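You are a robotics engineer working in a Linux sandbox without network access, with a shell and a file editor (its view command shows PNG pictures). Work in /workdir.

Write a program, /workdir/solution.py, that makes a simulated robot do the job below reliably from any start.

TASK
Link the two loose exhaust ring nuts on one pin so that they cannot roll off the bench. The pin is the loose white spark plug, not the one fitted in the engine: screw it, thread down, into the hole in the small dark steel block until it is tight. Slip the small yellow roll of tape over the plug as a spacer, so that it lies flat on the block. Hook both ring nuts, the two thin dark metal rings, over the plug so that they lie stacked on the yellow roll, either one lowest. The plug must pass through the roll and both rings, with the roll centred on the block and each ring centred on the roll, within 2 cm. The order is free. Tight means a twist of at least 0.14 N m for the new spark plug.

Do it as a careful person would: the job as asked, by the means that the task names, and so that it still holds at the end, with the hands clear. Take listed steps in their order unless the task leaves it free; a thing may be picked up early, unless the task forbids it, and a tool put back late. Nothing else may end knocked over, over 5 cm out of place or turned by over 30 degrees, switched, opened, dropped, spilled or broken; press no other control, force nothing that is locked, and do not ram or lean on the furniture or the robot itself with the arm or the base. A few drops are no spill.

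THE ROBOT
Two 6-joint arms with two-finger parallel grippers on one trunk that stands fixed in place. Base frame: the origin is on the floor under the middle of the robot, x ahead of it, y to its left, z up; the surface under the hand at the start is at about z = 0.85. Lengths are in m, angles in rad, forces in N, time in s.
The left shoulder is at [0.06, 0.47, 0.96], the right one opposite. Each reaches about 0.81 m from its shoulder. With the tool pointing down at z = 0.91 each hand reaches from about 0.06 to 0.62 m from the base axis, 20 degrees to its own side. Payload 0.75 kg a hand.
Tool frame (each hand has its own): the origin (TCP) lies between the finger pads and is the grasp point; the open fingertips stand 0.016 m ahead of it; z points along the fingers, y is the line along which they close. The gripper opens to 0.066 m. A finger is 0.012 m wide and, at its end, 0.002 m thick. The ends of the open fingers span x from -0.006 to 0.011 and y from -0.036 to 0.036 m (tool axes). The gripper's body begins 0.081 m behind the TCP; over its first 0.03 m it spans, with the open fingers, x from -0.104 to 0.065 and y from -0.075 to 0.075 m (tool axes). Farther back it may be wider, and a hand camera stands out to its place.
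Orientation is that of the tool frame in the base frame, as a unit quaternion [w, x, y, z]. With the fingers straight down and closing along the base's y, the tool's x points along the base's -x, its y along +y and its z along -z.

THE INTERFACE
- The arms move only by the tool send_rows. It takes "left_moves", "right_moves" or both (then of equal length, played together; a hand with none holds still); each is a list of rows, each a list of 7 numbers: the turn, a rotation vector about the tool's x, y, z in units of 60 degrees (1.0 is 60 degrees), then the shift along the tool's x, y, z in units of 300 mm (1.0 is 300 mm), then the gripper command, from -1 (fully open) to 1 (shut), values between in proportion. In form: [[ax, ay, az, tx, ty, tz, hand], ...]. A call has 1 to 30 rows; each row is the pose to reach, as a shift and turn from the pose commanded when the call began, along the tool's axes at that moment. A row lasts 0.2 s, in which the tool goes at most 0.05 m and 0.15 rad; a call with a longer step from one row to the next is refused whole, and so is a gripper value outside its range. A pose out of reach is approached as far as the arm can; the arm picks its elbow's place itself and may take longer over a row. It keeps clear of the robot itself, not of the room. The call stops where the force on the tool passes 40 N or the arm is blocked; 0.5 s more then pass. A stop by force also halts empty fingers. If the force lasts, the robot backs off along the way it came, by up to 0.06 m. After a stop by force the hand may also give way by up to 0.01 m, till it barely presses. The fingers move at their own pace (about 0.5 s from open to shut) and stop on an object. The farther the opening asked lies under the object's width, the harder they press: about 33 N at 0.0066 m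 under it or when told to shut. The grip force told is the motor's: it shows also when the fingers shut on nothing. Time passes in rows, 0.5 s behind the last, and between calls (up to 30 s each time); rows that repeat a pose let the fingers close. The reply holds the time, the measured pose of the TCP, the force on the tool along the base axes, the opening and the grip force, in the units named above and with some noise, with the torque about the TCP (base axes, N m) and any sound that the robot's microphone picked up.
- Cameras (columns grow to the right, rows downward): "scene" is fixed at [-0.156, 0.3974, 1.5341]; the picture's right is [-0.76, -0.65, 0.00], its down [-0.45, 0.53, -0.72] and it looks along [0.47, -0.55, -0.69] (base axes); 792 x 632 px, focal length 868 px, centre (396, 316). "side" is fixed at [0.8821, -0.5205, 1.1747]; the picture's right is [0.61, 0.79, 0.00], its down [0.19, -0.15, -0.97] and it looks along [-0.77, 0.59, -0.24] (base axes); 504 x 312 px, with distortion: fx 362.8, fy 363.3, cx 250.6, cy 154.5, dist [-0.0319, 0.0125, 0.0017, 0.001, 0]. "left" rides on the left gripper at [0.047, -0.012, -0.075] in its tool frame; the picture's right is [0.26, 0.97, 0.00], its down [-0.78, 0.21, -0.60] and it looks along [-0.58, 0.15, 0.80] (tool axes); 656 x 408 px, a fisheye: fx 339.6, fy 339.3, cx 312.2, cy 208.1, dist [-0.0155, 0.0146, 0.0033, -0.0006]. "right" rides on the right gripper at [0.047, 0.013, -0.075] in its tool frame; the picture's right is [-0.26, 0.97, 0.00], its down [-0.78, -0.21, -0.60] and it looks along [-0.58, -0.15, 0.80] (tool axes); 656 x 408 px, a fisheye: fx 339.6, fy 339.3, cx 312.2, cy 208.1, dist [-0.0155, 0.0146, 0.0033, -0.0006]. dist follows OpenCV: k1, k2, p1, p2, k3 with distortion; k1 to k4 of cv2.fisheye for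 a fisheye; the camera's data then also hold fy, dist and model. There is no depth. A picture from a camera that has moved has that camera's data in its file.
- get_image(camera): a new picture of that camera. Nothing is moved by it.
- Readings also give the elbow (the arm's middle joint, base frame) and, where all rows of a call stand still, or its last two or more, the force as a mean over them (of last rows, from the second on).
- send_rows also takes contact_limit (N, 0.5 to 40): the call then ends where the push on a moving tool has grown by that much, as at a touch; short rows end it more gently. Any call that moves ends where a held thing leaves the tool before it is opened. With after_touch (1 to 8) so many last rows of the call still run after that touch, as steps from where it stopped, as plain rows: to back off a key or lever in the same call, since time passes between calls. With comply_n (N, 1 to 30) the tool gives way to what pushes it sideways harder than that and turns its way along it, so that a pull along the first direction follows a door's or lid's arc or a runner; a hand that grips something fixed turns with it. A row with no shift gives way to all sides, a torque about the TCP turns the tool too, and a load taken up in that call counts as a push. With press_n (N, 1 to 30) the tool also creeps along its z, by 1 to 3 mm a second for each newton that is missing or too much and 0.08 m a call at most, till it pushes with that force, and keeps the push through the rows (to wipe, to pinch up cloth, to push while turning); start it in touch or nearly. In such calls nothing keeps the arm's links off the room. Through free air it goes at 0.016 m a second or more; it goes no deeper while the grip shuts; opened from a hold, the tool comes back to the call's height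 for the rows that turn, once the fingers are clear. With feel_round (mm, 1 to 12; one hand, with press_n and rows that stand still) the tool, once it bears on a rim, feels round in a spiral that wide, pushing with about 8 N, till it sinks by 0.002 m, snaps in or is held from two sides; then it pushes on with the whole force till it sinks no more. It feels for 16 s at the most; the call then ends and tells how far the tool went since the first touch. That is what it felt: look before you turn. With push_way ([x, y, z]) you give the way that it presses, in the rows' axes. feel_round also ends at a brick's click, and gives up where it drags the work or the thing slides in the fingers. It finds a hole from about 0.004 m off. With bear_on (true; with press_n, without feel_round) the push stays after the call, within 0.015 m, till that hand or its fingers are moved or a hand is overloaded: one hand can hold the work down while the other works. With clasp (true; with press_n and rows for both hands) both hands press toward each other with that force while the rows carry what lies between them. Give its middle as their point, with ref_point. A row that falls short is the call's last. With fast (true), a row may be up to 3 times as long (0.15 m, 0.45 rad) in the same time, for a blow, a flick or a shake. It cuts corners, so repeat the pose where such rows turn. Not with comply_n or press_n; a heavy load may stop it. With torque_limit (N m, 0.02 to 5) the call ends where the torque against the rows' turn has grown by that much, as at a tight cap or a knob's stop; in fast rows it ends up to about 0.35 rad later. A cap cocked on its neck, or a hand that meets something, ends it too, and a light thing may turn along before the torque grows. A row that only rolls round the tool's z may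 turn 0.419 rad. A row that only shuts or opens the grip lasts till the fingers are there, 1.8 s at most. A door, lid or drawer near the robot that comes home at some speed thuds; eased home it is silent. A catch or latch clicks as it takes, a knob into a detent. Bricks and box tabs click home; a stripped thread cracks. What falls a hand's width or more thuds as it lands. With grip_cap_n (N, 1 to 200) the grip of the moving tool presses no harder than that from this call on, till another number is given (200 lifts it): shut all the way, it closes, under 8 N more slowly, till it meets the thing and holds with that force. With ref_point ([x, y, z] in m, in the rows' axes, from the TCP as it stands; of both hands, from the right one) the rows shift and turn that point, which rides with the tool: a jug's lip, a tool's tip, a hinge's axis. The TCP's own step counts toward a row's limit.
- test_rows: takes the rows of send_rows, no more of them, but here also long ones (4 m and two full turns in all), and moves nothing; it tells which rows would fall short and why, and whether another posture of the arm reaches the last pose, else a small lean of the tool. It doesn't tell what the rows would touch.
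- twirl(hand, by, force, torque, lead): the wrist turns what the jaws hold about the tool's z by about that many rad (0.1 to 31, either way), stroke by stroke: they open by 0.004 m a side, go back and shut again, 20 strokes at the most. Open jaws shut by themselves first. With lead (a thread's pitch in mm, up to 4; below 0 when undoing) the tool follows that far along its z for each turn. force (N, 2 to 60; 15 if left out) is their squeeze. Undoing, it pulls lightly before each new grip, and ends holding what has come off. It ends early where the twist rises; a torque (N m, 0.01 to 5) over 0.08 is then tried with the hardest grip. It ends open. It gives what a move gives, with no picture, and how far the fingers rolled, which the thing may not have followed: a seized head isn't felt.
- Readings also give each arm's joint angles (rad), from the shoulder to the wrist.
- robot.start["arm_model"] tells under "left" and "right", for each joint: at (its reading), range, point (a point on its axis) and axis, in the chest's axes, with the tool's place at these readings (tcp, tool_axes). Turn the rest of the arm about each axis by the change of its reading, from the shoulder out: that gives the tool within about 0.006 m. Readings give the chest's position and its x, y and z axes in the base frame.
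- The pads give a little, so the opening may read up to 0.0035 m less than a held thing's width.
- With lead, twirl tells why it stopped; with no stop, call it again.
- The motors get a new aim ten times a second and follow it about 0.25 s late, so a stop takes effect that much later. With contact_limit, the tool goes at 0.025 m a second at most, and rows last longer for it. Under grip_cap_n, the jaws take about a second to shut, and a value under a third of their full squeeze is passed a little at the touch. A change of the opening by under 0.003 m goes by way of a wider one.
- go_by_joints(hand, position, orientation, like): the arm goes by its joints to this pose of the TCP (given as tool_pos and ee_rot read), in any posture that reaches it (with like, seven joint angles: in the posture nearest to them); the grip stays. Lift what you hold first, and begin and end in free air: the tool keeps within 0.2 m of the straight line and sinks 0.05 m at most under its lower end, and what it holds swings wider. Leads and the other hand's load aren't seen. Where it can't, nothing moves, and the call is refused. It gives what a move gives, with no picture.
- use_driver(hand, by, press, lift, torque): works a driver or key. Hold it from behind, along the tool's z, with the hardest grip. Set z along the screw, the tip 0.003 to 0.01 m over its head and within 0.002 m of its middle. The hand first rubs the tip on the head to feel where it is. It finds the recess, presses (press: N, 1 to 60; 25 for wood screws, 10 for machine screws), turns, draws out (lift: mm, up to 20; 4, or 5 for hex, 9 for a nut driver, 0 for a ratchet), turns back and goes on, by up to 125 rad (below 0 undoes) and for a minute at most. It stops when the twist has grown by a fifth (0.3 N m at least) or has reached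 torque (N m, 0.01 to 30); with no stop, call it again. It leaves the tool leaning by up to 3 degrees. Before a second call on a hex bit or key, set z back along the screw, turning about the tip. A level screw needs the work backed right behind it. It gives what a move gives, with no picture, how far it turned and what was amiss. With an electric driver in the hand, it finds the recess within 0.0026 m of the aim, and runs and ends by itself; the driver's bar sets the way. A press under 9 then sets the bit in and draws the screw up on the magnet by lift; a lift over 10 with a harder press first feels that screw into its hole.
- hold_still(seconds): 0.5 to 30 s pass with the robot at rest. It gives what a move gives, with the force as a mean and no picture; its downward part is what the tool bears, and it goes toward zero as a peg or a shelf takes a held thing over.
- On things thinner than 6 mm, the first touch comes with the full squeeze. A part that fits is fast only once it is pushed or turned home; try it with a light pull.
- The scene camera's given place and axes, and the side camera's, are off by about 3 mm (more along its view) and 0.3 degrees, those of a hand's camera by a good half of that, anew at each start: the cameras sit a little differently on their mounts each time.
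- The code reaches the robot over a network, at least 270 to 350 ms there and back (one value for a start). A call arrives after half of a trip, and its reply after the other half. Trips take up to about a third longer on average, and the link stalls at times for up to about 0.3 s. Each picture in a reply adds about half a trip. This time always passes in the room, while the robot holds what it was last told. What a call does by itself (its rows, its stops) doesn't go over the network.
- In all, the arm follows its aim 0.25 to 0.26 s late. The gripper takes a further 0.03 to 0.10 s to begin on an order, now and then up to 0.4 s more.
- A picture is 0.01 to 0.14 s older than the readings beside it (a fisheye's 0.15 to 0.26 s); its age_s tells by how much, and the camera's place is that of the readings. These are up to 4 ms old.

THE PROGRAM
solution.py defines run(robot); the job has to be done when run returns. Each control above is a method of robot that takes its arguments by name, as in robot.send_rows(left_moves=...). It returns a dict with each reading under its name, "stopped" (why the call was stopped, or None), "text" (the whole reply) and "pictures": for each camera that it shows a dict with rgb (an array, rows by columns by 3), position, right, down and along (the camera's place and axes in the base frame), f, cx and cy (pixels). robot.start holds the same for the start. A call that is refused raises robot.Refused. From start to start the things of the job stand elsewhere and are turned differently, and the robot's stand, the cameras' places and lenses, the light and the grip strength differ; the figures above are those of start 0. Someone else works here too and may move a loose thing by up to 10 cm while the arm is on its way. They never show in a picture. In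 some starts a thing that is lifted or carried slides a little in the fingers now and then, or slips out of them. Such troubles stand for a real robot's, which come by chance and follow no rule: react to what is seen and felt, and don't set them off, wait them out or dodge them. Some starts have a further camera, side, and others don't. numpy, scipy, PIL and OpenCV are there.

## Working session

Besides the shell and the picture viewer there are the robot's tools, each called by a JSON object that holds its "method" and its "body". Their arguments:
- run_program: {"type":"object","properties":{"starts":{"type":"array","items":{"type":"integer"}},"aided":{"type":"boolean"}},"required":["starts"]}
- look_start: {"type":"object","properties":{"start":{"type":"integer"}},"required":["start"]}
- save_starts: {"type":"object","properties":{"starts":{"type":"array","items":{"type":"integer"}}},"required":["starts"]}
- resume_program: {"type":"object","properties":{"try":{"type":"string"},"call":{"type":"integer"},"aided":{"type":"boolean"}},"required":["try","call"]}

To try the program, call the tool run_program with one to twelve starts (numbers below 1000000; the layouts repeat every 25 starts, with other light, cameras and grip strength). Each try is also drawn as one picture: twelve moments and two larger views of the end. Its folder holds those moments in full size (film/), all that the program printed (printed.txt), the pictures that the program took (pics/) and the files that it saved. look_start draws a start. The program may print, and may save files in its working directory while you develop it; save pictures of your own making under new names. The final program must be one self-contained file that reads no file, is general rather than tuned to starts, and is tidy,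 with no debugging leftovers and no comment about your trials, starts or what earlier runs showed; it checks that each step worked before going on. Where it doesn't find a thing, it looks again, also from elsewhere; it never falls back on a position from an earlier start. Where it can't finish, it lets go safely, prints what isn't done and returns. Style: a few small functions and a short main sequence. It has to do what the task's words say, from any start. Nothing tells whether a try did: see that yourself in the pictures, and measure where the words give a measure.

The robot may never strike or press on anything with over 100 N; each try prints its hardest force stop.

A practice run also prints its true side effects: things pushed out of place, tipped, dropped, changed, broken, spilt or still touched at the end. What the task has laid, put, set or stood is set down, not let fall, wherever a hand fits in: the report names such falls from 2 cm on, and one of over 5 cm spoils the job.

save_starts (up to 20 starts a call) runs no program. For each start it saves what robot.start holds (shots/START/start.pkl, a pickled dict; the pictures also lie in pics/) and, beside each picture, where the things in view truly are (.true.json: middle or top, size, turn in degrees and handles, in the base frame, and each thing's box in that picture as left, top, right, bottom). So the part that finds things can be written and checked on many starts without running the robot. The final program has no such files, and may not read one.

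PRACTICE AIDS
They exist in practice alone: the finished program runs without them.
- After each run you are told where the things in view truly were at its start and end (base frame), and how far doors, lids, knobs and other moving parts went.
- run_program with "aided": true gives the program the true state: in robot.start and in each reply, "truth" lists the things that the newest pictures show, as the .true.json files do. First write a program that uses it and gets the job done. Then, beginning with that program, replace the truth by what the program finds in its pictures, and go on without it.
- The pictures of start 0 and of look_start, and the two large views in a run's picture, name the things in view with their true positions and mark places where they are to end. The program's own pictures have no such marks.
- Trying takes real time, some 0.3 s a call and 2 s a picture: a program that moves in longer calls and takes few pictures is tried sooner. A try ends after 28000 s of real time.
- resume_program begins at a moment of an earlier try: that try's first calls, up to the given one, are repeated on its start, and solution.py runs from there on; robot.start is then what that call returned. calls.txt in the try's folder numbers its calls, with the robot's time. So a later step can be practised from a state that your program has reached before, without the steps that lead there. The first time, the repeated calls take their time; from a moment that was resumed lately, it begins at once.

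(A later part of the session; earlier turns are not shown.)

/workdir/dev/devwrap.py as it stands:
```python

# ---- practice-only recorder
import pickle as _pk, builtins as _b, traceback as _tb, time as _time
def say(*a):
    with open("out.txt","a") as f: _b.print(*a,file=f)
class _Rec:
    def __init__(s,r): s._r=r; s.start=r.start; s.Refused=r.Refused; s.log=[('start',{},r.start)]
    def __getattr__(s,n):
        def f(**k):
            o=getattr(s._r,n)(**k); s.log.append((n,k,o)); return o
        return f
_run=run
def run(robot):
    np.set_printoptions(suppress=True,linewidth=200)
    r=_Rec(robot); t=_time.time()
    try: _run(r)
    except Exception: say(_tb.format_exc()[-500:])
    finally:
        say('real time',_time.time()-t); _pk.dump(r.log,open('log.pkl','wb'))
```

```bash
cd /workdir/dev; wc -l p*.py dbg.py devwrap.py lib.py; cat p1_core.py
```

```text
  299 p1_core.py
   96 p2_see.py
   41 p3_map.py
  176 p4_plan.py
  374 p5_do.py
   26 dbg.py
   19 devwrap.py
   38 lib.py
 1069 total
import cv2
import numpy as np
from scipy import ndimage
from scipy.optimize import least_squares
from scipy.spatial.transform import Rotation

BENCH = 0.85
PAPER = BENCH + 0.0005
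UP = np.array([0.0, 0.0, 1.0])
CELL, TILE = 0.006, 0.06
ROOM = [np.arange(low, high, CELL) for low, high in ((0.21, 0.78), (-0.5, 0.5), (0.835, 1.17))]
JAW = 0.066
JOINTS = [0, 1, 3, 4, 5, 6]
FRICTION = np.array([2.0, 13.0, 6.0, 2.0, 3.0, 3.0]) * 1e-3
STIFFNESS = np.array([170.0, 270.0, 440.0, 50.0, 125.0, 15.0])
FINGER = np.array([[7, 0, 17], [-5, 0, 17], [7, 3, 17], [8, 45, -22], [-18, 8, -50], [22, 12, -50], [22, 45, -50],
                   [-25, 14, -75], [-25, 60, -75], [10, 14, -75]]) * 1e-3
BODY = [((-0.04, 0, 0.04), np.linspace(-0.075, 0.075, 5), (-0.081, -0.11)), ((-0.104, -0.07, 0.065), (-0.05, 0, 0.05), (-0.081, -0.15)),
        ((-0.04, 0.04), (-0.04, 0.04), (-0.19, -0.23))]
LEANS, HEADINGS = np.array([0, 10, 20, 30, 38, 45]), np.arange(-130, 131, 10)
BOWS = np.array([[0, 0, 0], [0, 0, 0.03], [-0.03, 0, 0.05], [-0.06, 0, 0.02], [-0.06, 0, 0.08], [-0.1, 0, 0.12]])
TOO_RISKY = 40
PITCH, SEAT, MOUTH = 0.00125, BENCH + 0.0075, BENCH + 0.02
PRESS, TIGHT = 20, 0.17
ATTEMPTS = 10
PARK = {"left": np.array([0.16, 0.36, 1.16]), "right": np.array([0.2, -0.4, 1.12])}
SURVEY = {"left": [(0.24, 0.27, 1.12, 0, 0), (0.28, 0.21, 1.11, 0, 0), (0.24, 0.15, 1.10, 0, 0), (0.28, 0.09, 1.08, 0, 0),
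                   (0.24, 0.03, 1.07, 0, 0), (0.30, 0.04, 1.03, -45, 25), (0.29, 0.10, 1.05, -100, 0),
                   (0.29, 0.10, 1.06, -40, -10), (0.26, 0.10, 1.07, 45, 0), (0.26, 0.12, 1.03, 0, 30)],
          "right": [(0.24, -0.34, 1.10, 0, 0), (0.29, -0.29, 1.10, 0, 0), (0.24, -0.23, 1.10, 0, 0), (0.29, -0.17, 1.09, 0, 0),
                    (0.24, -0.11, 1.09, 0, 0), (0.27, -0.05, 1.07, 0, 0), (0.31, -0.12, 1.03, 45, 25), (0.31, -0.22, 1.03, 100, 0),
                    (0.31, -0.22, 1.03, 40, -15), (0.31, -0.22, 1.03, -55, 0), (0.28, -0.24, 1.02, 0, 30)]}
ERROR_SIZE = np.repeat([0.05, 0.008, 0.004, 0.003, 0.002], [6, 3, 3, 3, 3])


class Setback(Exception):
    """A step did not go as planned and has to be begun anew."""


# ---------------------------------------------------------------- geometry

def turn(vector):
    return Rotation.from_rotvec(vector).as_matrix()


def turn_vector(matrix):
    return Rotation.from_matrix(matrix).as_rotvec()


def unit(v):
    return v / np.linalg.norm(v, axis=-1, keepdims=True)


def apply(matrix, v):
    return (matrix @ v[..., None])[..., 0]


def attitude(heading, lean):
    """Tool axes for fingers that point down, leaning toward the heading (degrees)."""
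    return Rotation.from_euler("ZY", np.stack(np.broadcast_arrays(heading, 180 - lean), -1), degrees=True).as_matrix()


# ---------------------------------------------------------------- arm

class Arm:
    """One arm, moved by where it truly is: its readings corrected by self.error."""

    def __init__(self, robot, side):
        self.robot, self.side, self.sign = robot, side, 1 if side == "left" else -1
        model = robot.start["arm_model"][side]
        chest = np.array(robot.start["chest position"])
        self.at, self.range, axes, points = (np.array(model[k])[JOINTS] for k in ("at", "range", "axis", "point"))
        self.axes, self.points, self.tcp = unit(axes), points + chest, model["tcp"] + chest
        self.tool = turn(turn_vector(np.transpose(model["tool_axes"])))
        self.shoulder = self.points[1]
        self.error = np.zeros(len(ERROR_SIZE))
        self.read(robot.start)
        self.command, self.bias, self.opening, self.rows, self.held = self.q.copy(), np.zeros(6), JAW, [], None
        axes, place = camera_frame(robot.start["pictures"][side])
        self.mount = self.tool.T @ axes, self.tool.T @ (place - self.tcp)

    def chain(self, q, error):
        """Tool axes, TCP and Jacobian at joint readings q (one set or many)."""
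        R = turn(error[9:12])
        t = self.shoulder - R @ self.shoulder + error[6:9]
        axes, points = [], []
        for k in range(6):
            axes.append(R @ self.axes[k])
            points.append(R @ self.points[k] + t)
            R = R @ turn(np.multiply.outer(q[..., k] + error[k] - self.at[k], self.axes[k]))
            t = points[k] - R @ self.points[k]
        p = R @ self.tcp + t
        columns = [np.concatenate(np.broadcast_arrays(a, np.cross(a, p - c)), -1) for a, c in zip(axes, points)]
        return R @ self.tool, p, np.stack(columns, -1)

    def pose(self, q=None):
        return self.chain(self.q if q is None else q, self.error)[:2]

    def nominal(self, q):
        return self.chain(q, 0 * self.error)[:2]

    def solve(self, R, p, q, error=None):
        """Joint readings near q that bring the tool to R, p (one pose or many)."""
        q = np.zeros(np.shape(p)[:-1] + (6,)) + q
        for _ in range(40):
            R1, p1, J = self.chain(q, self.error if error is None else error)
            miss = np.concatenate([turn_vector(R @ R1.swapaxes(-1, -2)), p - p1], -1)
            if abs(miss).max() < 1e-5:
                break
            Jt = J.swapaxes(-1, -2)
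            step = np.linalg.solve(Jt @ J + 1e-5 * np.eye(6), Jt @ miss[..., None])[..., 0]
            q = q + step / np.maximum(1, abs(step).max(-1, keepdims=True) / 0.4)
        return q

    def read(self, reply):
        self.reply, self.gap = reply, reply[self.side + "_finger_gap"]
        q = np.array(reply[self.side + "_joint angles"])[JOINTS]
        _, p, J = self.chain(q, 0 * self.error)
        J = J[3:]
        self.q = q + J.T @ np.linalg.solve(J @ J.T + 0.02 * np.eye(3), reply[self.side + "_tool_pos"] - p)

    def plan(self, path, opening=None, press=0):
        """Add rows through joint positions. Commands lead each joint by its friction, and by a push downward."""
        if not self.rows:
            self.aim, self.way = self.q, np.zeros(6)
        self.opening = self.opening if opening is None else opening
        for target in path:
            going = abs(target - self.aim) > 1e-3
            self.way = np.where(going, np.sign(target - self.aim), self.way)
            self.aim = np.where(going, target, self.aim)
            push = -press * self.chain(target, self.error)[2][5] / STIFFNESS
            lead = np.where(self.way == 0, np.sign(push), self.way) * FRICTION + push
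            ends = np.array([self.rows[-1][0] if self.rows else self.command, target + self.bias + lead])
            R, p = self.nominal(ends)
            longest_turn = 0.4 if np.allclose(ends[0, :5], ends[1, :5], atol=1e-6) else 0.135
            steps = max(np.linalg.norm(p[1] - p[0]) / 0.04, np.linalg.norm(turn_vector(R[0].T @ R[1])) / longest_turn)
            self.rows += [(command, self.opening) for command in np.linspace(*ends, int(steps) + 2)[1:]]

    def go(self, free=True):
        """Send the planned rows. Moves in free air show how far the joints sag."""
        rows, self.rows = self.rows, []
        for k in range(0, len(rows), 30):
            commands, openings = map(np.array, zip(*rows[k:k + 30]))
            R0, p0 = self.nominal(self.command)
            R, p = self.nominal(commands)
            moves = np.c_[turn_vector(R0.T @ R) / np.radians(60), (p - p0) @ R0 / 0.3, 1 - 2 * openings / JAW]
            self.read(self.robot.send_rows(**{self.side + "_moves": moves.tolist()}))
            self.command = self.q.copy() if self.reply["stopped"] else commands[-1]
            if self.held and self.gap < 0.005:
                lost, self.held = self.held, None
                raise Setback(f"the {lost.name} has slipped out of the fingers")
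            if self.reply["stopped"]:
                raise Setback(self.reply["stopped"])
        if free:
            offset = self.command - self.q
            held = np.clip(self.bias, offset - FRICTION, offset + FRICTION)
            self.bias = np.where(self.way != 0, offset - self.way * FRICTION, held)

    def line(self, R, p, step=0.02):
        """Joint positions along the straight way to R, p from the end of the planned rows, with a rest at its end."""
        q = self.aim if self.rows else self.q
        R0, p0 = self.pose(q)
        w = turn_vector(R @ R0.T)
        share = np.linspace(0, 1, int(max(np.linalg.norm(p - p0) / step, np.linalg.norm(w) / 0.1)) + 2)[1:, None]
        path = self.solve(turn(w * share) @ R0, p0 + (p - p0) * share, q)
        return [*path, path[-1]]

    def move(self, R, p, step=0.02):
        self.plan(self.line(R, p, step))
        self.go()

    def settle(self, R, p, within=0.001, step=0.02):
        """Move to R, p and correct what friction leaves."""
        for _ in range(6):
            self.move(R, p, step)
            R1, p1 = self.pose()
            miss = max(np.linalg.norm(p1 - p), np.linalg.norm(turn_vector(R1 @ R.T)) / 12)
            if miss < within:
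                break
        if miss > within + 0.003:
            raise Setback("the hand is held up")

    def grip(self, opening):
        self.plan([self.q])
        self.plan([self.q], opening)
        self.go(free=False)

    def look(self):
        return Shot(self, self.robot.get_image(camera=self.side)["pictures"][self.side])

    def camera(self, q, error):
        R, p, _ = self.chain(q, error)
        return R @ turn(error[12:15]) @ self.mount[0], p + R @ (self.mount[1] + error[15:18])


# ---------------------------------------------------------------- pictures

def camera_frame(picture):
    axes = np.column_stack([picture["right"], picture["down"], picture["along"]])
    return turn(turn_vector(axes)), np.array(picture["position"], float)


class Shot:
    """A picture from a hand's fisheye camera, with the place it was taken from."""

    def __init__(self, arm, picture):
        self.arm, self.rgb = arm, picture["rgb"]
        self.focal = np.float32([picture["f"], picture["fy"]])
        self.centre = np.float32([picture["cx"], picture["cy"]])
        self.dist = np.float32([*picture["dist"][::-1], 1])
        axes, place = camera_frame(picture)
        R = axes @ arm.mount[0].T
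        self.q = arm.solve(R, place - R @ arm.mount[1], arm.q, 0 * arm.error)
        self.place()
        self.tone = np.log(cv2.GaussianBlur(self.rgb.astype(np.float32), (0, 0), 0.7) + 12)
        R, p = arm.pose(self.q)
        for side in (1, -1):
            edges = np.linspace(FINGER[:, None], FINGER, 5).reshape(-1, 3) + [0, arm.gap / 2, 0]
            outline = cv2.convexHull(self.pixels(p + edges * [1, side, 1] @ R.T).astype(np.int32))
            cv2.fillPoly(self.tone, [outline], (np.nan,) * 3)
        self.grey = self.tone.mean(-1)

    def place(self):
        self.R, self.p = self.arm.camera(self.q, self.arm.error)

    def pixels(self, points):
        x, y, z = (self.R.T @ (points - self.p).reshape(-1, 3).T).astype(np.float32)
        r = np.sqrt(x * x + y * y) + 1e-9
        angle = np.arctan2(r, z)
        scale = angle * np.polyval(self.dist, angle * angle) / r
        return np.stack([v * scale * f + c for v, f, c in zip((x, y), self.focal, self.centre)], -1).reshape(*points.shape[:-1], 2)

    def sample(self, image, points):
        return pick(image, self.pixels(points))


def pick(image, uv):
    """The image's values at the pixels uv; nan outside of it."""
    values = cv2.remap(image, uv.reshape(-1, *uv.shape[-2:]), None, cv2.INTER_LINEAR, borderValue=(np.nan,) * 4)
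    return values.reshape(uv.shape[:-1] + image.shape[2:])


def bench_grid(low, high, step, z):
    x, y = np.meshgrid(np.arange(low[0], high[0], step), np.arange(low[1], high[1], step))
    return np.stack([x, y, np.full_like(x, z)], -1)


# ---------------------------------------------------------------- calibration

def bench_marks(shot):
    """Spots of print on the white pages: their places, their rays in the camera, their looks."""
    step, low = 0.0008, shot.p[:2] - 0.3
    flat = shot.sample(shot.tone, bench_grid(low, low + 0.6, step, PAPER))
    flat = np.clip(np.nan_to_num(np.exp(flat.min(-1)) - 12), 0, 255).astype(np.uint8)
    white = cv2.dilate(flat, np.ones((9, 9))) > 0.7 * np.percentile(flat, 99)
    white = cv2.morphologyEx(white.astype(np.uint8), cv2.MORPH_OPEN, np.ones((41, 41)))
    keys, looks = cv2.SIFT_create(1500, contrastThreshold=0.01).detectAndCompute(flat, white)
    places = np.array([[*(low + step * np.array(k.pt)), PAPER] for k in keys]).reshape(-1, 3)
    return places, unit((places - shot.p) @ shot.R), looks


def common_marks(a, b):
    """The rays, in each of two pictures, of the marks that both show flat on the bench."""
    pairs = cv2.BFMatcher().knnMatch(a[2], b[2], k=2) if min(len(a[0]), len(b[0])) > 1 else []
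    i, j = np.array([(m.queryIdx, m.trainIdx) for m, n in pairs if m.distance < 0.8 * n.distance], int).reshape(-1, 2).T
    near = np.linalg.norm(a[0][i] - b[0][j], axis=1) < 0.08
    i, j = i[near], j[near]
    flat = cv2.findHomography(a[0][i, :2], b[0][j, :2], cv2.RANSAC, 0.001)[1] if len(i) > 15 else None
    keep = np.flatnonzero(flat) if flat is not None and flat.sum() > 15 else np.zeros(0, int)
    keep = keep[::len(keep) // 50 + 1]
    return a[1][i[keep]], b[1][j[keep]]


def calibrate(arms, shots):
    """Fit the arms' errors so that all pictures agree on the bench; tells the misfit in pixels."""
    marks = [bench_marks(s) for s in shots]
    links = [(i, j, *common_marks(marks[i], marks[j])) for i in range(len(shots)) for j in range(i)]
    first, second = (np.concatenate([np.full(len(link[2]), link[k]) for link in links]) for k in (0, 1))
    ray1, ray2 = (np.concatenate([link[k] for link in links]) for k in (2, 3))
    joints = np.array([s.q for s in shots])

    def misfit(x):
        R, p = np.zeros((len(shots), 3, 3)), np.zeros((len(shots), 3))
        for arm, error in zip(arms, x.reshape(len(arms), -1) * ERROR_SIZE):
            own = np.array([s.arm is arm for s in shots])
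            R[own], p[own] = arm.camera(joints[own], error)
        ray = apply(R[first], ray1)
        mark = p[first] + ray * ((PAPER - p[first, 2]) / ray[:, 2])[:, None]
        return (unit(mark - p[second]) - apply(R[second], ray2)) * shots[0].focal[0]

    x = np.concatenate([arm.error / ERROR_SIZE for arm in arms])
    for scale in (20, 3, 1, 0.6, 0.6):
        weight = 1 / np.sqrt(1 + (misfit(x) ** 2).sum(1, keepdims=True) / scale ** 2)
        x = least_squares(lambda x: np.r_[(misfit(x) * weight).ravel(), x], x, max_nfev=3).x
    for arm, error in zip(arms, x.reshape(len(arms), -1) * ERROR_SIZE):
        arm.error = error
    for shot in shots:
        shot.place()
    return np.median(np.linalg.norm(misfit(x), axis=1))
```

```bash
cd /workdir/dev; cat p2_see.py p3_map.py
```

```text
# ---------------------------------------------------------------- finding things

def arcs(radius, height, pieces, start=0, end=360):
    """Stretches of a circle round a thing's axis (mm), counted from the side that faces the camera."""
    angle = np.radians(start + (end - start) * (np.arange(pieces * 4) + 0.5) / (pieces * 4)).reshape(-1, 4)
    return np.stack(np.broadcast_arrays(radius * np.cos(angle), radius * np.sin(angle), height), -1)


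def edges(corners, pieces):
    along = (np.arange(pieces * 4) + 0.5)[:, None] / (pieces * 4)
    lines = [a + along * (b - a) for a, b in zip(np.array(corners), np.array(corners[1:]))]
    return np.reshape(lines, (-1, 4, 3))


def flanks(radius, low, high, pieces=1):
    """The two sides of a cylinder as the camera sees them."""
    return np.vstack([edges([(0, side * radius, low), (0, side * radius, high)], pieces) for side in (1, -1)])


class Shape:
    """How a thing looks, about the middle of its foot: its outline, its plain faces and its dark parts."""

    def __init__(self, outline, plain=(), dark=(), axis=UP, foot=0 * UP):
        self.points = np.vstack([*outline, *plain, *dark]) * 1e-3
        kinds = np.repeat([0, 1, 2], [sum(map(len, part)) for part in (outline, plain, dark)])
        self.outline, self.plain, self.dark = kinds == 0, kinds == 1, kinds == 2
        self.axis, self.foot = axis, foot


PLUG_LOOKS = ([flanks(7, 1, 12), flanks(11, 21, 29), arcs(6.3, 33.4, 2, -80, 80), flanks(6.2, 35, 45), flanks(5.5, 49, 59),
               arcs(5.6, 61.7, 4), arcs(2.3, 63.7, 1, -70, 70), flanks(2.9, 69, 71), arcs(2.3, 73, 3)],
              [arcs(6.2, 39, 2, -50, 50), arcs(5.5, 51, 2, -50, 50), edges([(6, 0, 36), (5.5, 0, 58)], 2)],
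              [arcs(7.7, 31, 2, -80, 80), arcs(1, 73, 1)])
TOPPLED = turn([0, -np.pi / 2, 0])
PLUG = Shape(*PLUG_LOOKS)
LYING_PLUG = Shape(*PLUG_LOOKS, TOPPLED[:, 2], np.array([0.042, 0, 0.0105]))
HOLE = Shape([arcs(7.1, 22, 8)], [arcs(14, 22, 4), arcs(22, 22, 6)], [arcs(3.5, 22, 2)])
TAPE = Shape([arcs(30.8, 19, 6, 90, 270), arcs(20.2, 19, 8), arcs(17.5, 19, 8), arcs(30.8, 0, 4, -80, 80)], [arcs(25.5, 19, 6)])
RING = Shape([arcs(21.5, 8, 6, 90, 270), arcs(18, 8, 6, -90, 90), arcs(21.5, 0, 6, -90, 90), arcs(18, 0, 5, 110, 250)])


def match(shape, shots, R, p, reach):
    """How well (up to 1) the pictures show the shape at each of the poses R, p, give or take reach pixels."""
    total, seen, count = np.zeros(len(p)), np.zeros(len(p)), shape.outline.sum()
    for shot in shots:
        shown = np.flatnonzero((abs(shot.pixels(p) - shot.centre) < shot.centre + 40).all(1) & (np.linalg.norm(p - shot.p, axis=1) < 0.45))
        if len(shown) == 0:
            continue
        axis, foot = np.broadcast_to(R @ shape.axis, p.shape)[shown], (p + R @ shape.foot)[shown]
        across = unit(np.cross(axis, shot.p - foot))
        uv = shot.pixels(shape.points.reshape(-1, 3) @ np.stack([np.cross(across, axis), across, axis], 1) + foot[:, None])
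        uv = np.ascontiguousarray(uv.reshape(len(shown), -1, 4, 2).transpose(2, 1, 0, 3))
        along = np.gradient(uv.view(np.complex64), axis=0) + np.float32(1e-6)
        normal = (along * (1j * reach / abs(along))).view(np.float32)
        steps = pick(shot.tone, uv + normal) - pick(shot.tone, uv - normal)
        step, noise = (v @ np.ones(3, np.float32) for v in (steps.mean(0) ** 2, steps.var(0)))
        edge = step / (step + 0.04 + 3 * noise)
        total[shown] += np.nansum(edge[shape.outline], 0) - np.nansum(edge[shape.plain], 0)
        seen[shown] += np.isfinite(edge[shape.outline]).sum(0)
        if shape.dark.any():
            plain, dark = (pick(shot.grey, uv[:, part]).mean((0, 1)) for part in (shape.plain, shape.dark))
            total[shown] += 0.4 * count * np.nan_to_num((plain - dark) / 0.7).clip(-1, 1)
            seen[shown] += 0.4 * count * np.isfinite(plain - dark)
    return total / (seen + 0.3 * count)


def fit(shape, shots, R, p, shift, tilt=(0, 0, 0), axes=np.eye(3), about=0.0):
    """The best pose near R, p and its match. Shift and tilt say how far off it may be along and about the axes."""
    random, mean = np.random.default_rng(0), np.zeros(6)
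    spread = usual = np.r_[shift, tilt]
    for reach in (4, 3, 2.5, 2, 1.5, 1.5, 1.5):
        x = mean + spread * random.standard_normal((400, 6))
        x[0] = mean
        Rs = turn(x[:, 3:] @ axes.T) @ R
        ps = p + x[:, :3] @ axes.T + about * (R[:, 2] - Rs[..., 2])
        scores = match(shape, shots, Rs, ps, reach)
        best = np.argsort(0.002 * ((x / (usual + 1e-9)) ** 2).sum(1) - scores)[:16]
        mean, spread = x[best[0]], 0.3 * spread + 0.7 * x[best].std(0)
    return Rs[best[0]], ps[best[0]], scores[best[0]]


def search(thing, shots, tiles, levels, taken):
    """The likeliest pose, and its match, of a thing on one of the tiles and levels, away from places that are taken."""
    found = []
    for level in levels:
        cells = bench_grid((-TILE / 2,) * 2, (TILE / 2,) * 2, 0.0025, level).reshape(-1, 3)
        for x, y in tiles:
            places = cells + [x, y, 0]
            free = (np.linalg.norm((places[:, None] - np.reshape(taken, (-1, 3))) * [1, 1, 4], axis=-1) > 0.025).all(1)
            for R in turn(np.outer(thing.headings, UP)):
                scores = match(thing.shape, shots, R, places, 3) * free
                found.append((scores.max(), R, places[scores.argmax()]))
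    likeliest = sorted(found, key=lambda f: -f[0])[:5]
    return max((fit(thing.shape, shots, R, p, (0.0015, 0.0015, 0), thing.play) for _, R, p in likeliest), key=lambda f: f[2])


# ---------------------------------------------------------------- what stands on the bench

def surface_points(shot, shots):
    """Points of the surfaces in a picture: at the depths where the nearest other pictures clearly show the same."""
    others = sorted((s for s in shots if np.linalg.norm(s.p - shot.p) > 0.03), key=lambda s: np.linalg.norm(s.p - shot.p))[:4]
    slopes = np.stack(np.meshgrid(np.arange(-0.95, 0.95, 0.008), np.arange(-0.6, 0.6, 0.008)), -1)
    angle = np.linalg.norm(slopes, axis=-1, keepdims=True)
    rays = np.dstack([slopes * np.sinc(angle / np.pi), np.cos(angle)]) @ shot.R.T
    depths = 1 / np.linspace(1 / 0.1, 1 / 0.6, 80)

    def mean(image):
        return cv2.GaussianBlur(image, (7, 7), 3)

    def patches(view, depth):
        image = view.sample(view.grey, shot.p + rays * depth)
        return image, mean(image), np.sqrt(mean(image ** 2) - mean(image) ** 2 + 5e-4)

    own, own_mean, own_spread = patches(shot, 1)
    scores = []
    for depth in depths:
        alike = [(mean(own * image) - own_mean * level) / (own_spread * spread)
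                 for image, level, spread in (patches(other, depth) for other in others)]
        scores.append(np.sort(np.nan_to_num(alike), 0)[-2:].mean(0))
    best = np.argmax(scores, 0)
    rival = np.where(abs(np.arange(len(depths))[:, None, None] - best) > 3, scores, 0).max(0)
    clear = np.max(scores, 0) > np.maximum(0.7, rival + 0.15)
    return (shot.p + rays * depths[best][..., None])[clear]


def height_map(clouds):
    """Heights over the cells of ROOM from points that several pictures agree on; hidden parts count as tall."""
    seen = [np.histogramdd(points, ROOM)[0] > 0 for points in clouds]
    agreed = np.any(seen, 0) & (sum(ndimage.binary_dilation(cells) for cells in seen) > 1)
    pieces = ndimage.label(agreed, np.ones((3, 3, 3)))[0]
    solid = agreed & (np.bincount(pieces.ravel())[pieces] > 40)
    heights = (solid * (ROOM[2][1:] - CELL / 2)).max(-1)
    away, nearest = ndimage.distance_transform_edt(heights == 0, CELL, return_indices=True)
    heights = heights[tuple(nearest)]
    return np.where(heights > BENCH + 0.04, np.minimum(heights + 2 * away, ROOM[2][-8]), heights)
```

```bash
cd /workdir/dev; cat p4_plan.py
```

```text
# ---------------------------------------------------------------- what the robot knows

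class Thing:
    """A loose thing: its looks and measures, how the fingers take it, and the pose of its foot (p is None if unknown)."""

    def __init__(self, name, shape, sure, radius, height, hold=None, width=None, opening=None):
        self.name, self.shape, self.sure, self.radius, self.height = name, shape, sure, radius, height
        self.hold, self.width, self.opening = hold, width, opening
        lies = shape.axis is not UP
        self.headings, self.play = np.radians(np.arange(0, 360, 8) if lies else [0]), (0, 0, 0.07 * lies)
        self.R, self.p = np.eye(3), None


class Job:
    def __init__(self, robot):
        self.arms = [Arm(robot, "left"), Arm(robot, "right")]
        self.block = Thing("block", HOLE, 0.56, 0.046, 0.022)
        self.plug = Thing("plug", PLUG, 0.36, 0.012, 0.073, 0.022, 0.020, 0.040)
        self.fallen = Thing("fallen plug", LYING_PLUG, 0.3, 0.04, 0.022, 0.003, 0.011, 0.03)
        self.tape = Thing("tape", TAPE, 0.36, 0.031, 0.019, 0.005, 0.060, JAW)
        self.rings = [Thing("ring", RING, 0.42, 0.0215, 0.008, 0.0025, 0.042, 0.055) for _ in range(2)]
        self.things = [self.block, self.plug, self.fallen, self.tape, *self.rings]
        self.room, self.tiles, self.plug_home = None, None, None
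        self.inserted, self.tight, self.stack = False, False, [self.block]

    def known(self, but=None):
        return [thing for thing in self.things if thing.p is not None and thing is not but]

    def top(self):
        """The middle of the stack's upper face."""
        return self.block.p + sum(thing.height for thing in self.stack) * UP

    def follow_plug(self):
        height = BENCH
        for thing in self.stack:
            thing.p = np.r_[self.plug.p[:2], height]
            height += thing.height

    def map_room(self, heights):
        """Keep how far each cell of ROOM is from what stands on the bench, leaving out the loose things."""
        cells = np.stack(np.meshgrid(*(edges[1:] - CELL / 2 for edges in ROOM[:2]), indexing="ij"), -1)
        for thing in self.known():
            near = np.linalg.norm(cells - thing.p[:2], axis=-1) < thing.radius + 0.025
            heights = np.where(near & (heights < thing.p[2] + thing.height + 0.025), BENCH, heights)
        solid = (ROOM[2][:-1] < heights[..., None]) & (heights[..., None] > BENCH + 0.022)
        self.room = ndimage.distance_transform_edt(~solid, CELL)


# ---------------------------------------------------------------- choosing poses

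def hand_points(arm, opening):
    """Points on the hand and what it holds (tool frame), and the room that each should have."""
    finger = np.linspace(FINGER[:2].mean(0), FINGER, 4)[1:].reshape(-1, 3)
    finger = np.vstack([FINGER[:3], finger]) + [0, opening / 2, 0]
    body = np.vstack([np.stack(np.meshgrid(*box), -1).reshape(-1, 3) for box in BODY])
    points = [finger, finger * [1, -1, 1]]
    if arm.held:
        points.append(arcs(arm.held.radius, 0, 2).reshape(-1, 3) @ arm.held_R.T + arm.held_p)
    slim = np.vstack(points)
    return np.vstack([slim, body]), np.repeat([0.015, 0.04], [len(slim), len(body)])


def risk(job, arm, R, p, opening, work=None, near=None):
    """Joint positions for tool poses and how risky each is: stretched, twisted, or close to anything but the work."""
    q = arm.solve(R, p, arm.at if near is None else near)
    points, margins = hand_points(arm, opening)
    hand = p[:, None] + points @ R.swapaxes(1, 2)
    wrist = p - 0.2 * R[..., 2]
    forearm = np.linspace(wrist, arm.shoulder, 12, axis=1)[:, :8]
    cells = (np.hstack([hand, forearm]) - [edges[0] for edges in ROOM]) / CELL - 0.5
    room = [ndimage.map_coordinates(job.room, cells.transpose(2, 0, 1), order=1, mode="nearest") / np.r_[margins, [0.08] * 8],
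            (hand[:, margins > 0.02, 2] - BENCH) / 0.025, abs(q[:, 4:5]) / 0.4]
    for thing in job.known(but=arm.held):
        if work is None or np.linalg.norm((thing.p - work)[:2]) > 0.015:
            aside = np.linalg.norm((hand - thing.p)[..., :2], axis=-1) - thing.radius
            above = hand[..., 2] - thing.p[2] - thing.height
            room.append(np.hypot(aside.clip(0), above.clip(0)) / margins)
    stretch = np.linalg.norm(wrist - arm.shoulder, axis=1)
    cost = 16 * np.sqrt(((1 - np.hstack(room)).clip(0) ** 4).sum(1)) + ((stretch - 0.55).clip(0) / 0.025) ** 2 + (q[:, 5] / 1.5) ** 2
    reached = (stretch < 0.6) & (np.linalg.norm(arm.pose(q)[1] - p, axis=1) < 0.001)
    in_range = ((q > arm.range[:, 0] + 0.1) & (q < arm.range[:, 1] - 0.1)).all(1)
    return q, np.where(reached & in_range, cost, np.inf)


def rate(job, arm, work, stations, opening, leans=LEANS, headings=None):
    """Tool axes by lean and heading, and the risk of going with each through its stations round the work."""
    facing = np.degrees(np.arctan2(*(work - arm.shoulder)[1::-1]))
    headings, leans = np.meshgrid(facing + HEADINGS if headings is None else headings, leans)
    R = attitude(headings.ravel(), leans.ravel())
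    costs = np.max([risk(job, arm, R, p, opening, work)[1] for p in stations(R)], 0)
    return R.reshape(*leans.shape, 3, 3), costs.reshape(leans.shape) + (leans / 35) ** 2


def safest(choices, doing):
    """The choice with the least risk, which each has as its first entry."""
    cost, *choice = min(choices, key=lambda c: c[0])
    say("  choice", doing, "cost %.1f" % cost, describe(choice))
    if cost > TOO_RISKY:
        raise Setback(f"no hand can safely {doing}")
    return choice


def sweeps(R, costs, extras):
    """For each lean and each span of headings, at its extra cost: the least risk, and the axes at both ends."""
    for span, extra in extras.items():
        runs = np.lib.stride_tricks.sliding_window_view(costs, span + 1, 1).max(-1) + extra
        yield from ((runs[k, i], R[k, i + span], R[k, i]) for k, i in enumerate(runs.argmin(1)))


def grip_place(R, thing, foot):
    """The TCP at which fingers with the axes R hold the thing that stands at foot."""
    lowest = 0.004 * abs(R[..., 2, 2]) + 0.006 * abs(R[..., 2, 0])
    return foot + np.multiply.outer(thing.hold + lowest, UP) - 0.012 * R[..., 2]


def taking_stations(R, thing):
    """Where the TCP looks at a thing, where it is just short of it, and where it grips."""
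    grip = grip_place(R, thing, thing.p)
    ahead = unit(np.cross(R[..., 1], UP))
    return grip - 0.07 * R[..., 2], grip - 0.018 * ahead + 0.008 * UP, grip


def placing_stations(R, job, arm, thing):
    """Where the TCP holds a thing above the block, the plug so that the hole shows, and where it lets go."""
    if thing is job.plug:
        above = job.top() - R @ [0.022, 0.012 * arm.sign, 0.052]
    else:
        above = grip_place(R, thing, job.block.p + 0.09 * UP)
    return above, grip_place(R, thing, job.top())


def viewing_station(R, job, arm):
    """Where the TCP is when the camera sees the stack at a slant, past the fingers and what they hold."""
    return job.block.p + 0.055 * UP - R @ [0.02, 0.1 * arm.sign, 0.09]


def grips(job, thing):
    """For each arm and lean: the least risk in taking a thing and bringing it to the block, and the axes to take it."""
    for arm in job.arms:
        R, taking = rate(job, arm, thing.p, lambda R: taking_stations(R, thing), thing.opening)
        placing = rate(job, arm, job.block.p, lambda R: placing_stations(R, job, arm, thing), thing.opening)[1]
        yield from ((taking[k].min() + placing[k].min(), arm, R[k, taking[k].argmin()], lean) for k, lean in enumerate(LEANS))


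def righting_grips(job, thing):
    """Grips that lean toward the lying plug's thread: the risk, the axes to take it, and those to stand it up again."""
    heading = np.degrees(np.arctan2(thing.R[1, 0], thing.R[0, 0]))
    for arm in job.arms:
        for turned, lean in ((0, 45), (0, 38), (180, -35), (180, -25)):
            R, taking = rate(job, arm, thing.p, lambda R: taking_stations(R, thing), thing.opening, [lean], [heading + turned])
            axes, placing = rate(job, arm, job.plug_home, lambda R: [job.plug_home + 0.042 * UP - back * R[..., 2] for back in (0.012, 0.08)],
                                 thing.opening, [lean - 90 * np.sign(lean)])
            yield taking.min() + placing.min(), arm, R[0, 0], axes[0, placing.argmin()]


def turning_sweeps(job):
    """For each arm: the risk of turning the plug about, and the axes where a stroke begins and ends."""
    for arm in job.arms:
        R, costs = rate(job, arm, job.plug.p, lambda R: [grip_place(R, job.plug, np.r_[job.plug.p[:2], z]) for z in (SEAT, MOUTH + 0.03)], job.plug.opening)
        for cost, first, last in sweeps(R, costs + 2 * (LEANS[:, None] > 0), {12: 0, 6: 2}):
            yield cost, arm, first, last


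def travel(job, arm, R, p, opening=None):
    """Go to R, p by the joints, bowing up and toward the robot as far as that gives more room."""
    share = np.linspace(0, 1, 13)[:, None]
    direct = arm.q + (arm.solve(R, p, arm.at) - arm.q) * share
    axes, places = arm.pose(direct)
    ways = [risk(job, arm, axes, places + np.sin(np.pi * share) * bow, arm.gap, near=direct) for bow in BOWS]
    best = np.argmin([costs.clip(0, 100).sum() + 30 * np.linalg.norm(bow) for (_, costs), bow in zip(ways, BOWS)])
    say("  travel", arm.side, "bow", best, "risk %.1f" % ways[best][1].max()) if ways[best][1].max() > 8 else None
    path = ways[best][0]
    arm.plan([*path[1:], path[-1]], opening)
    arm.go()
```

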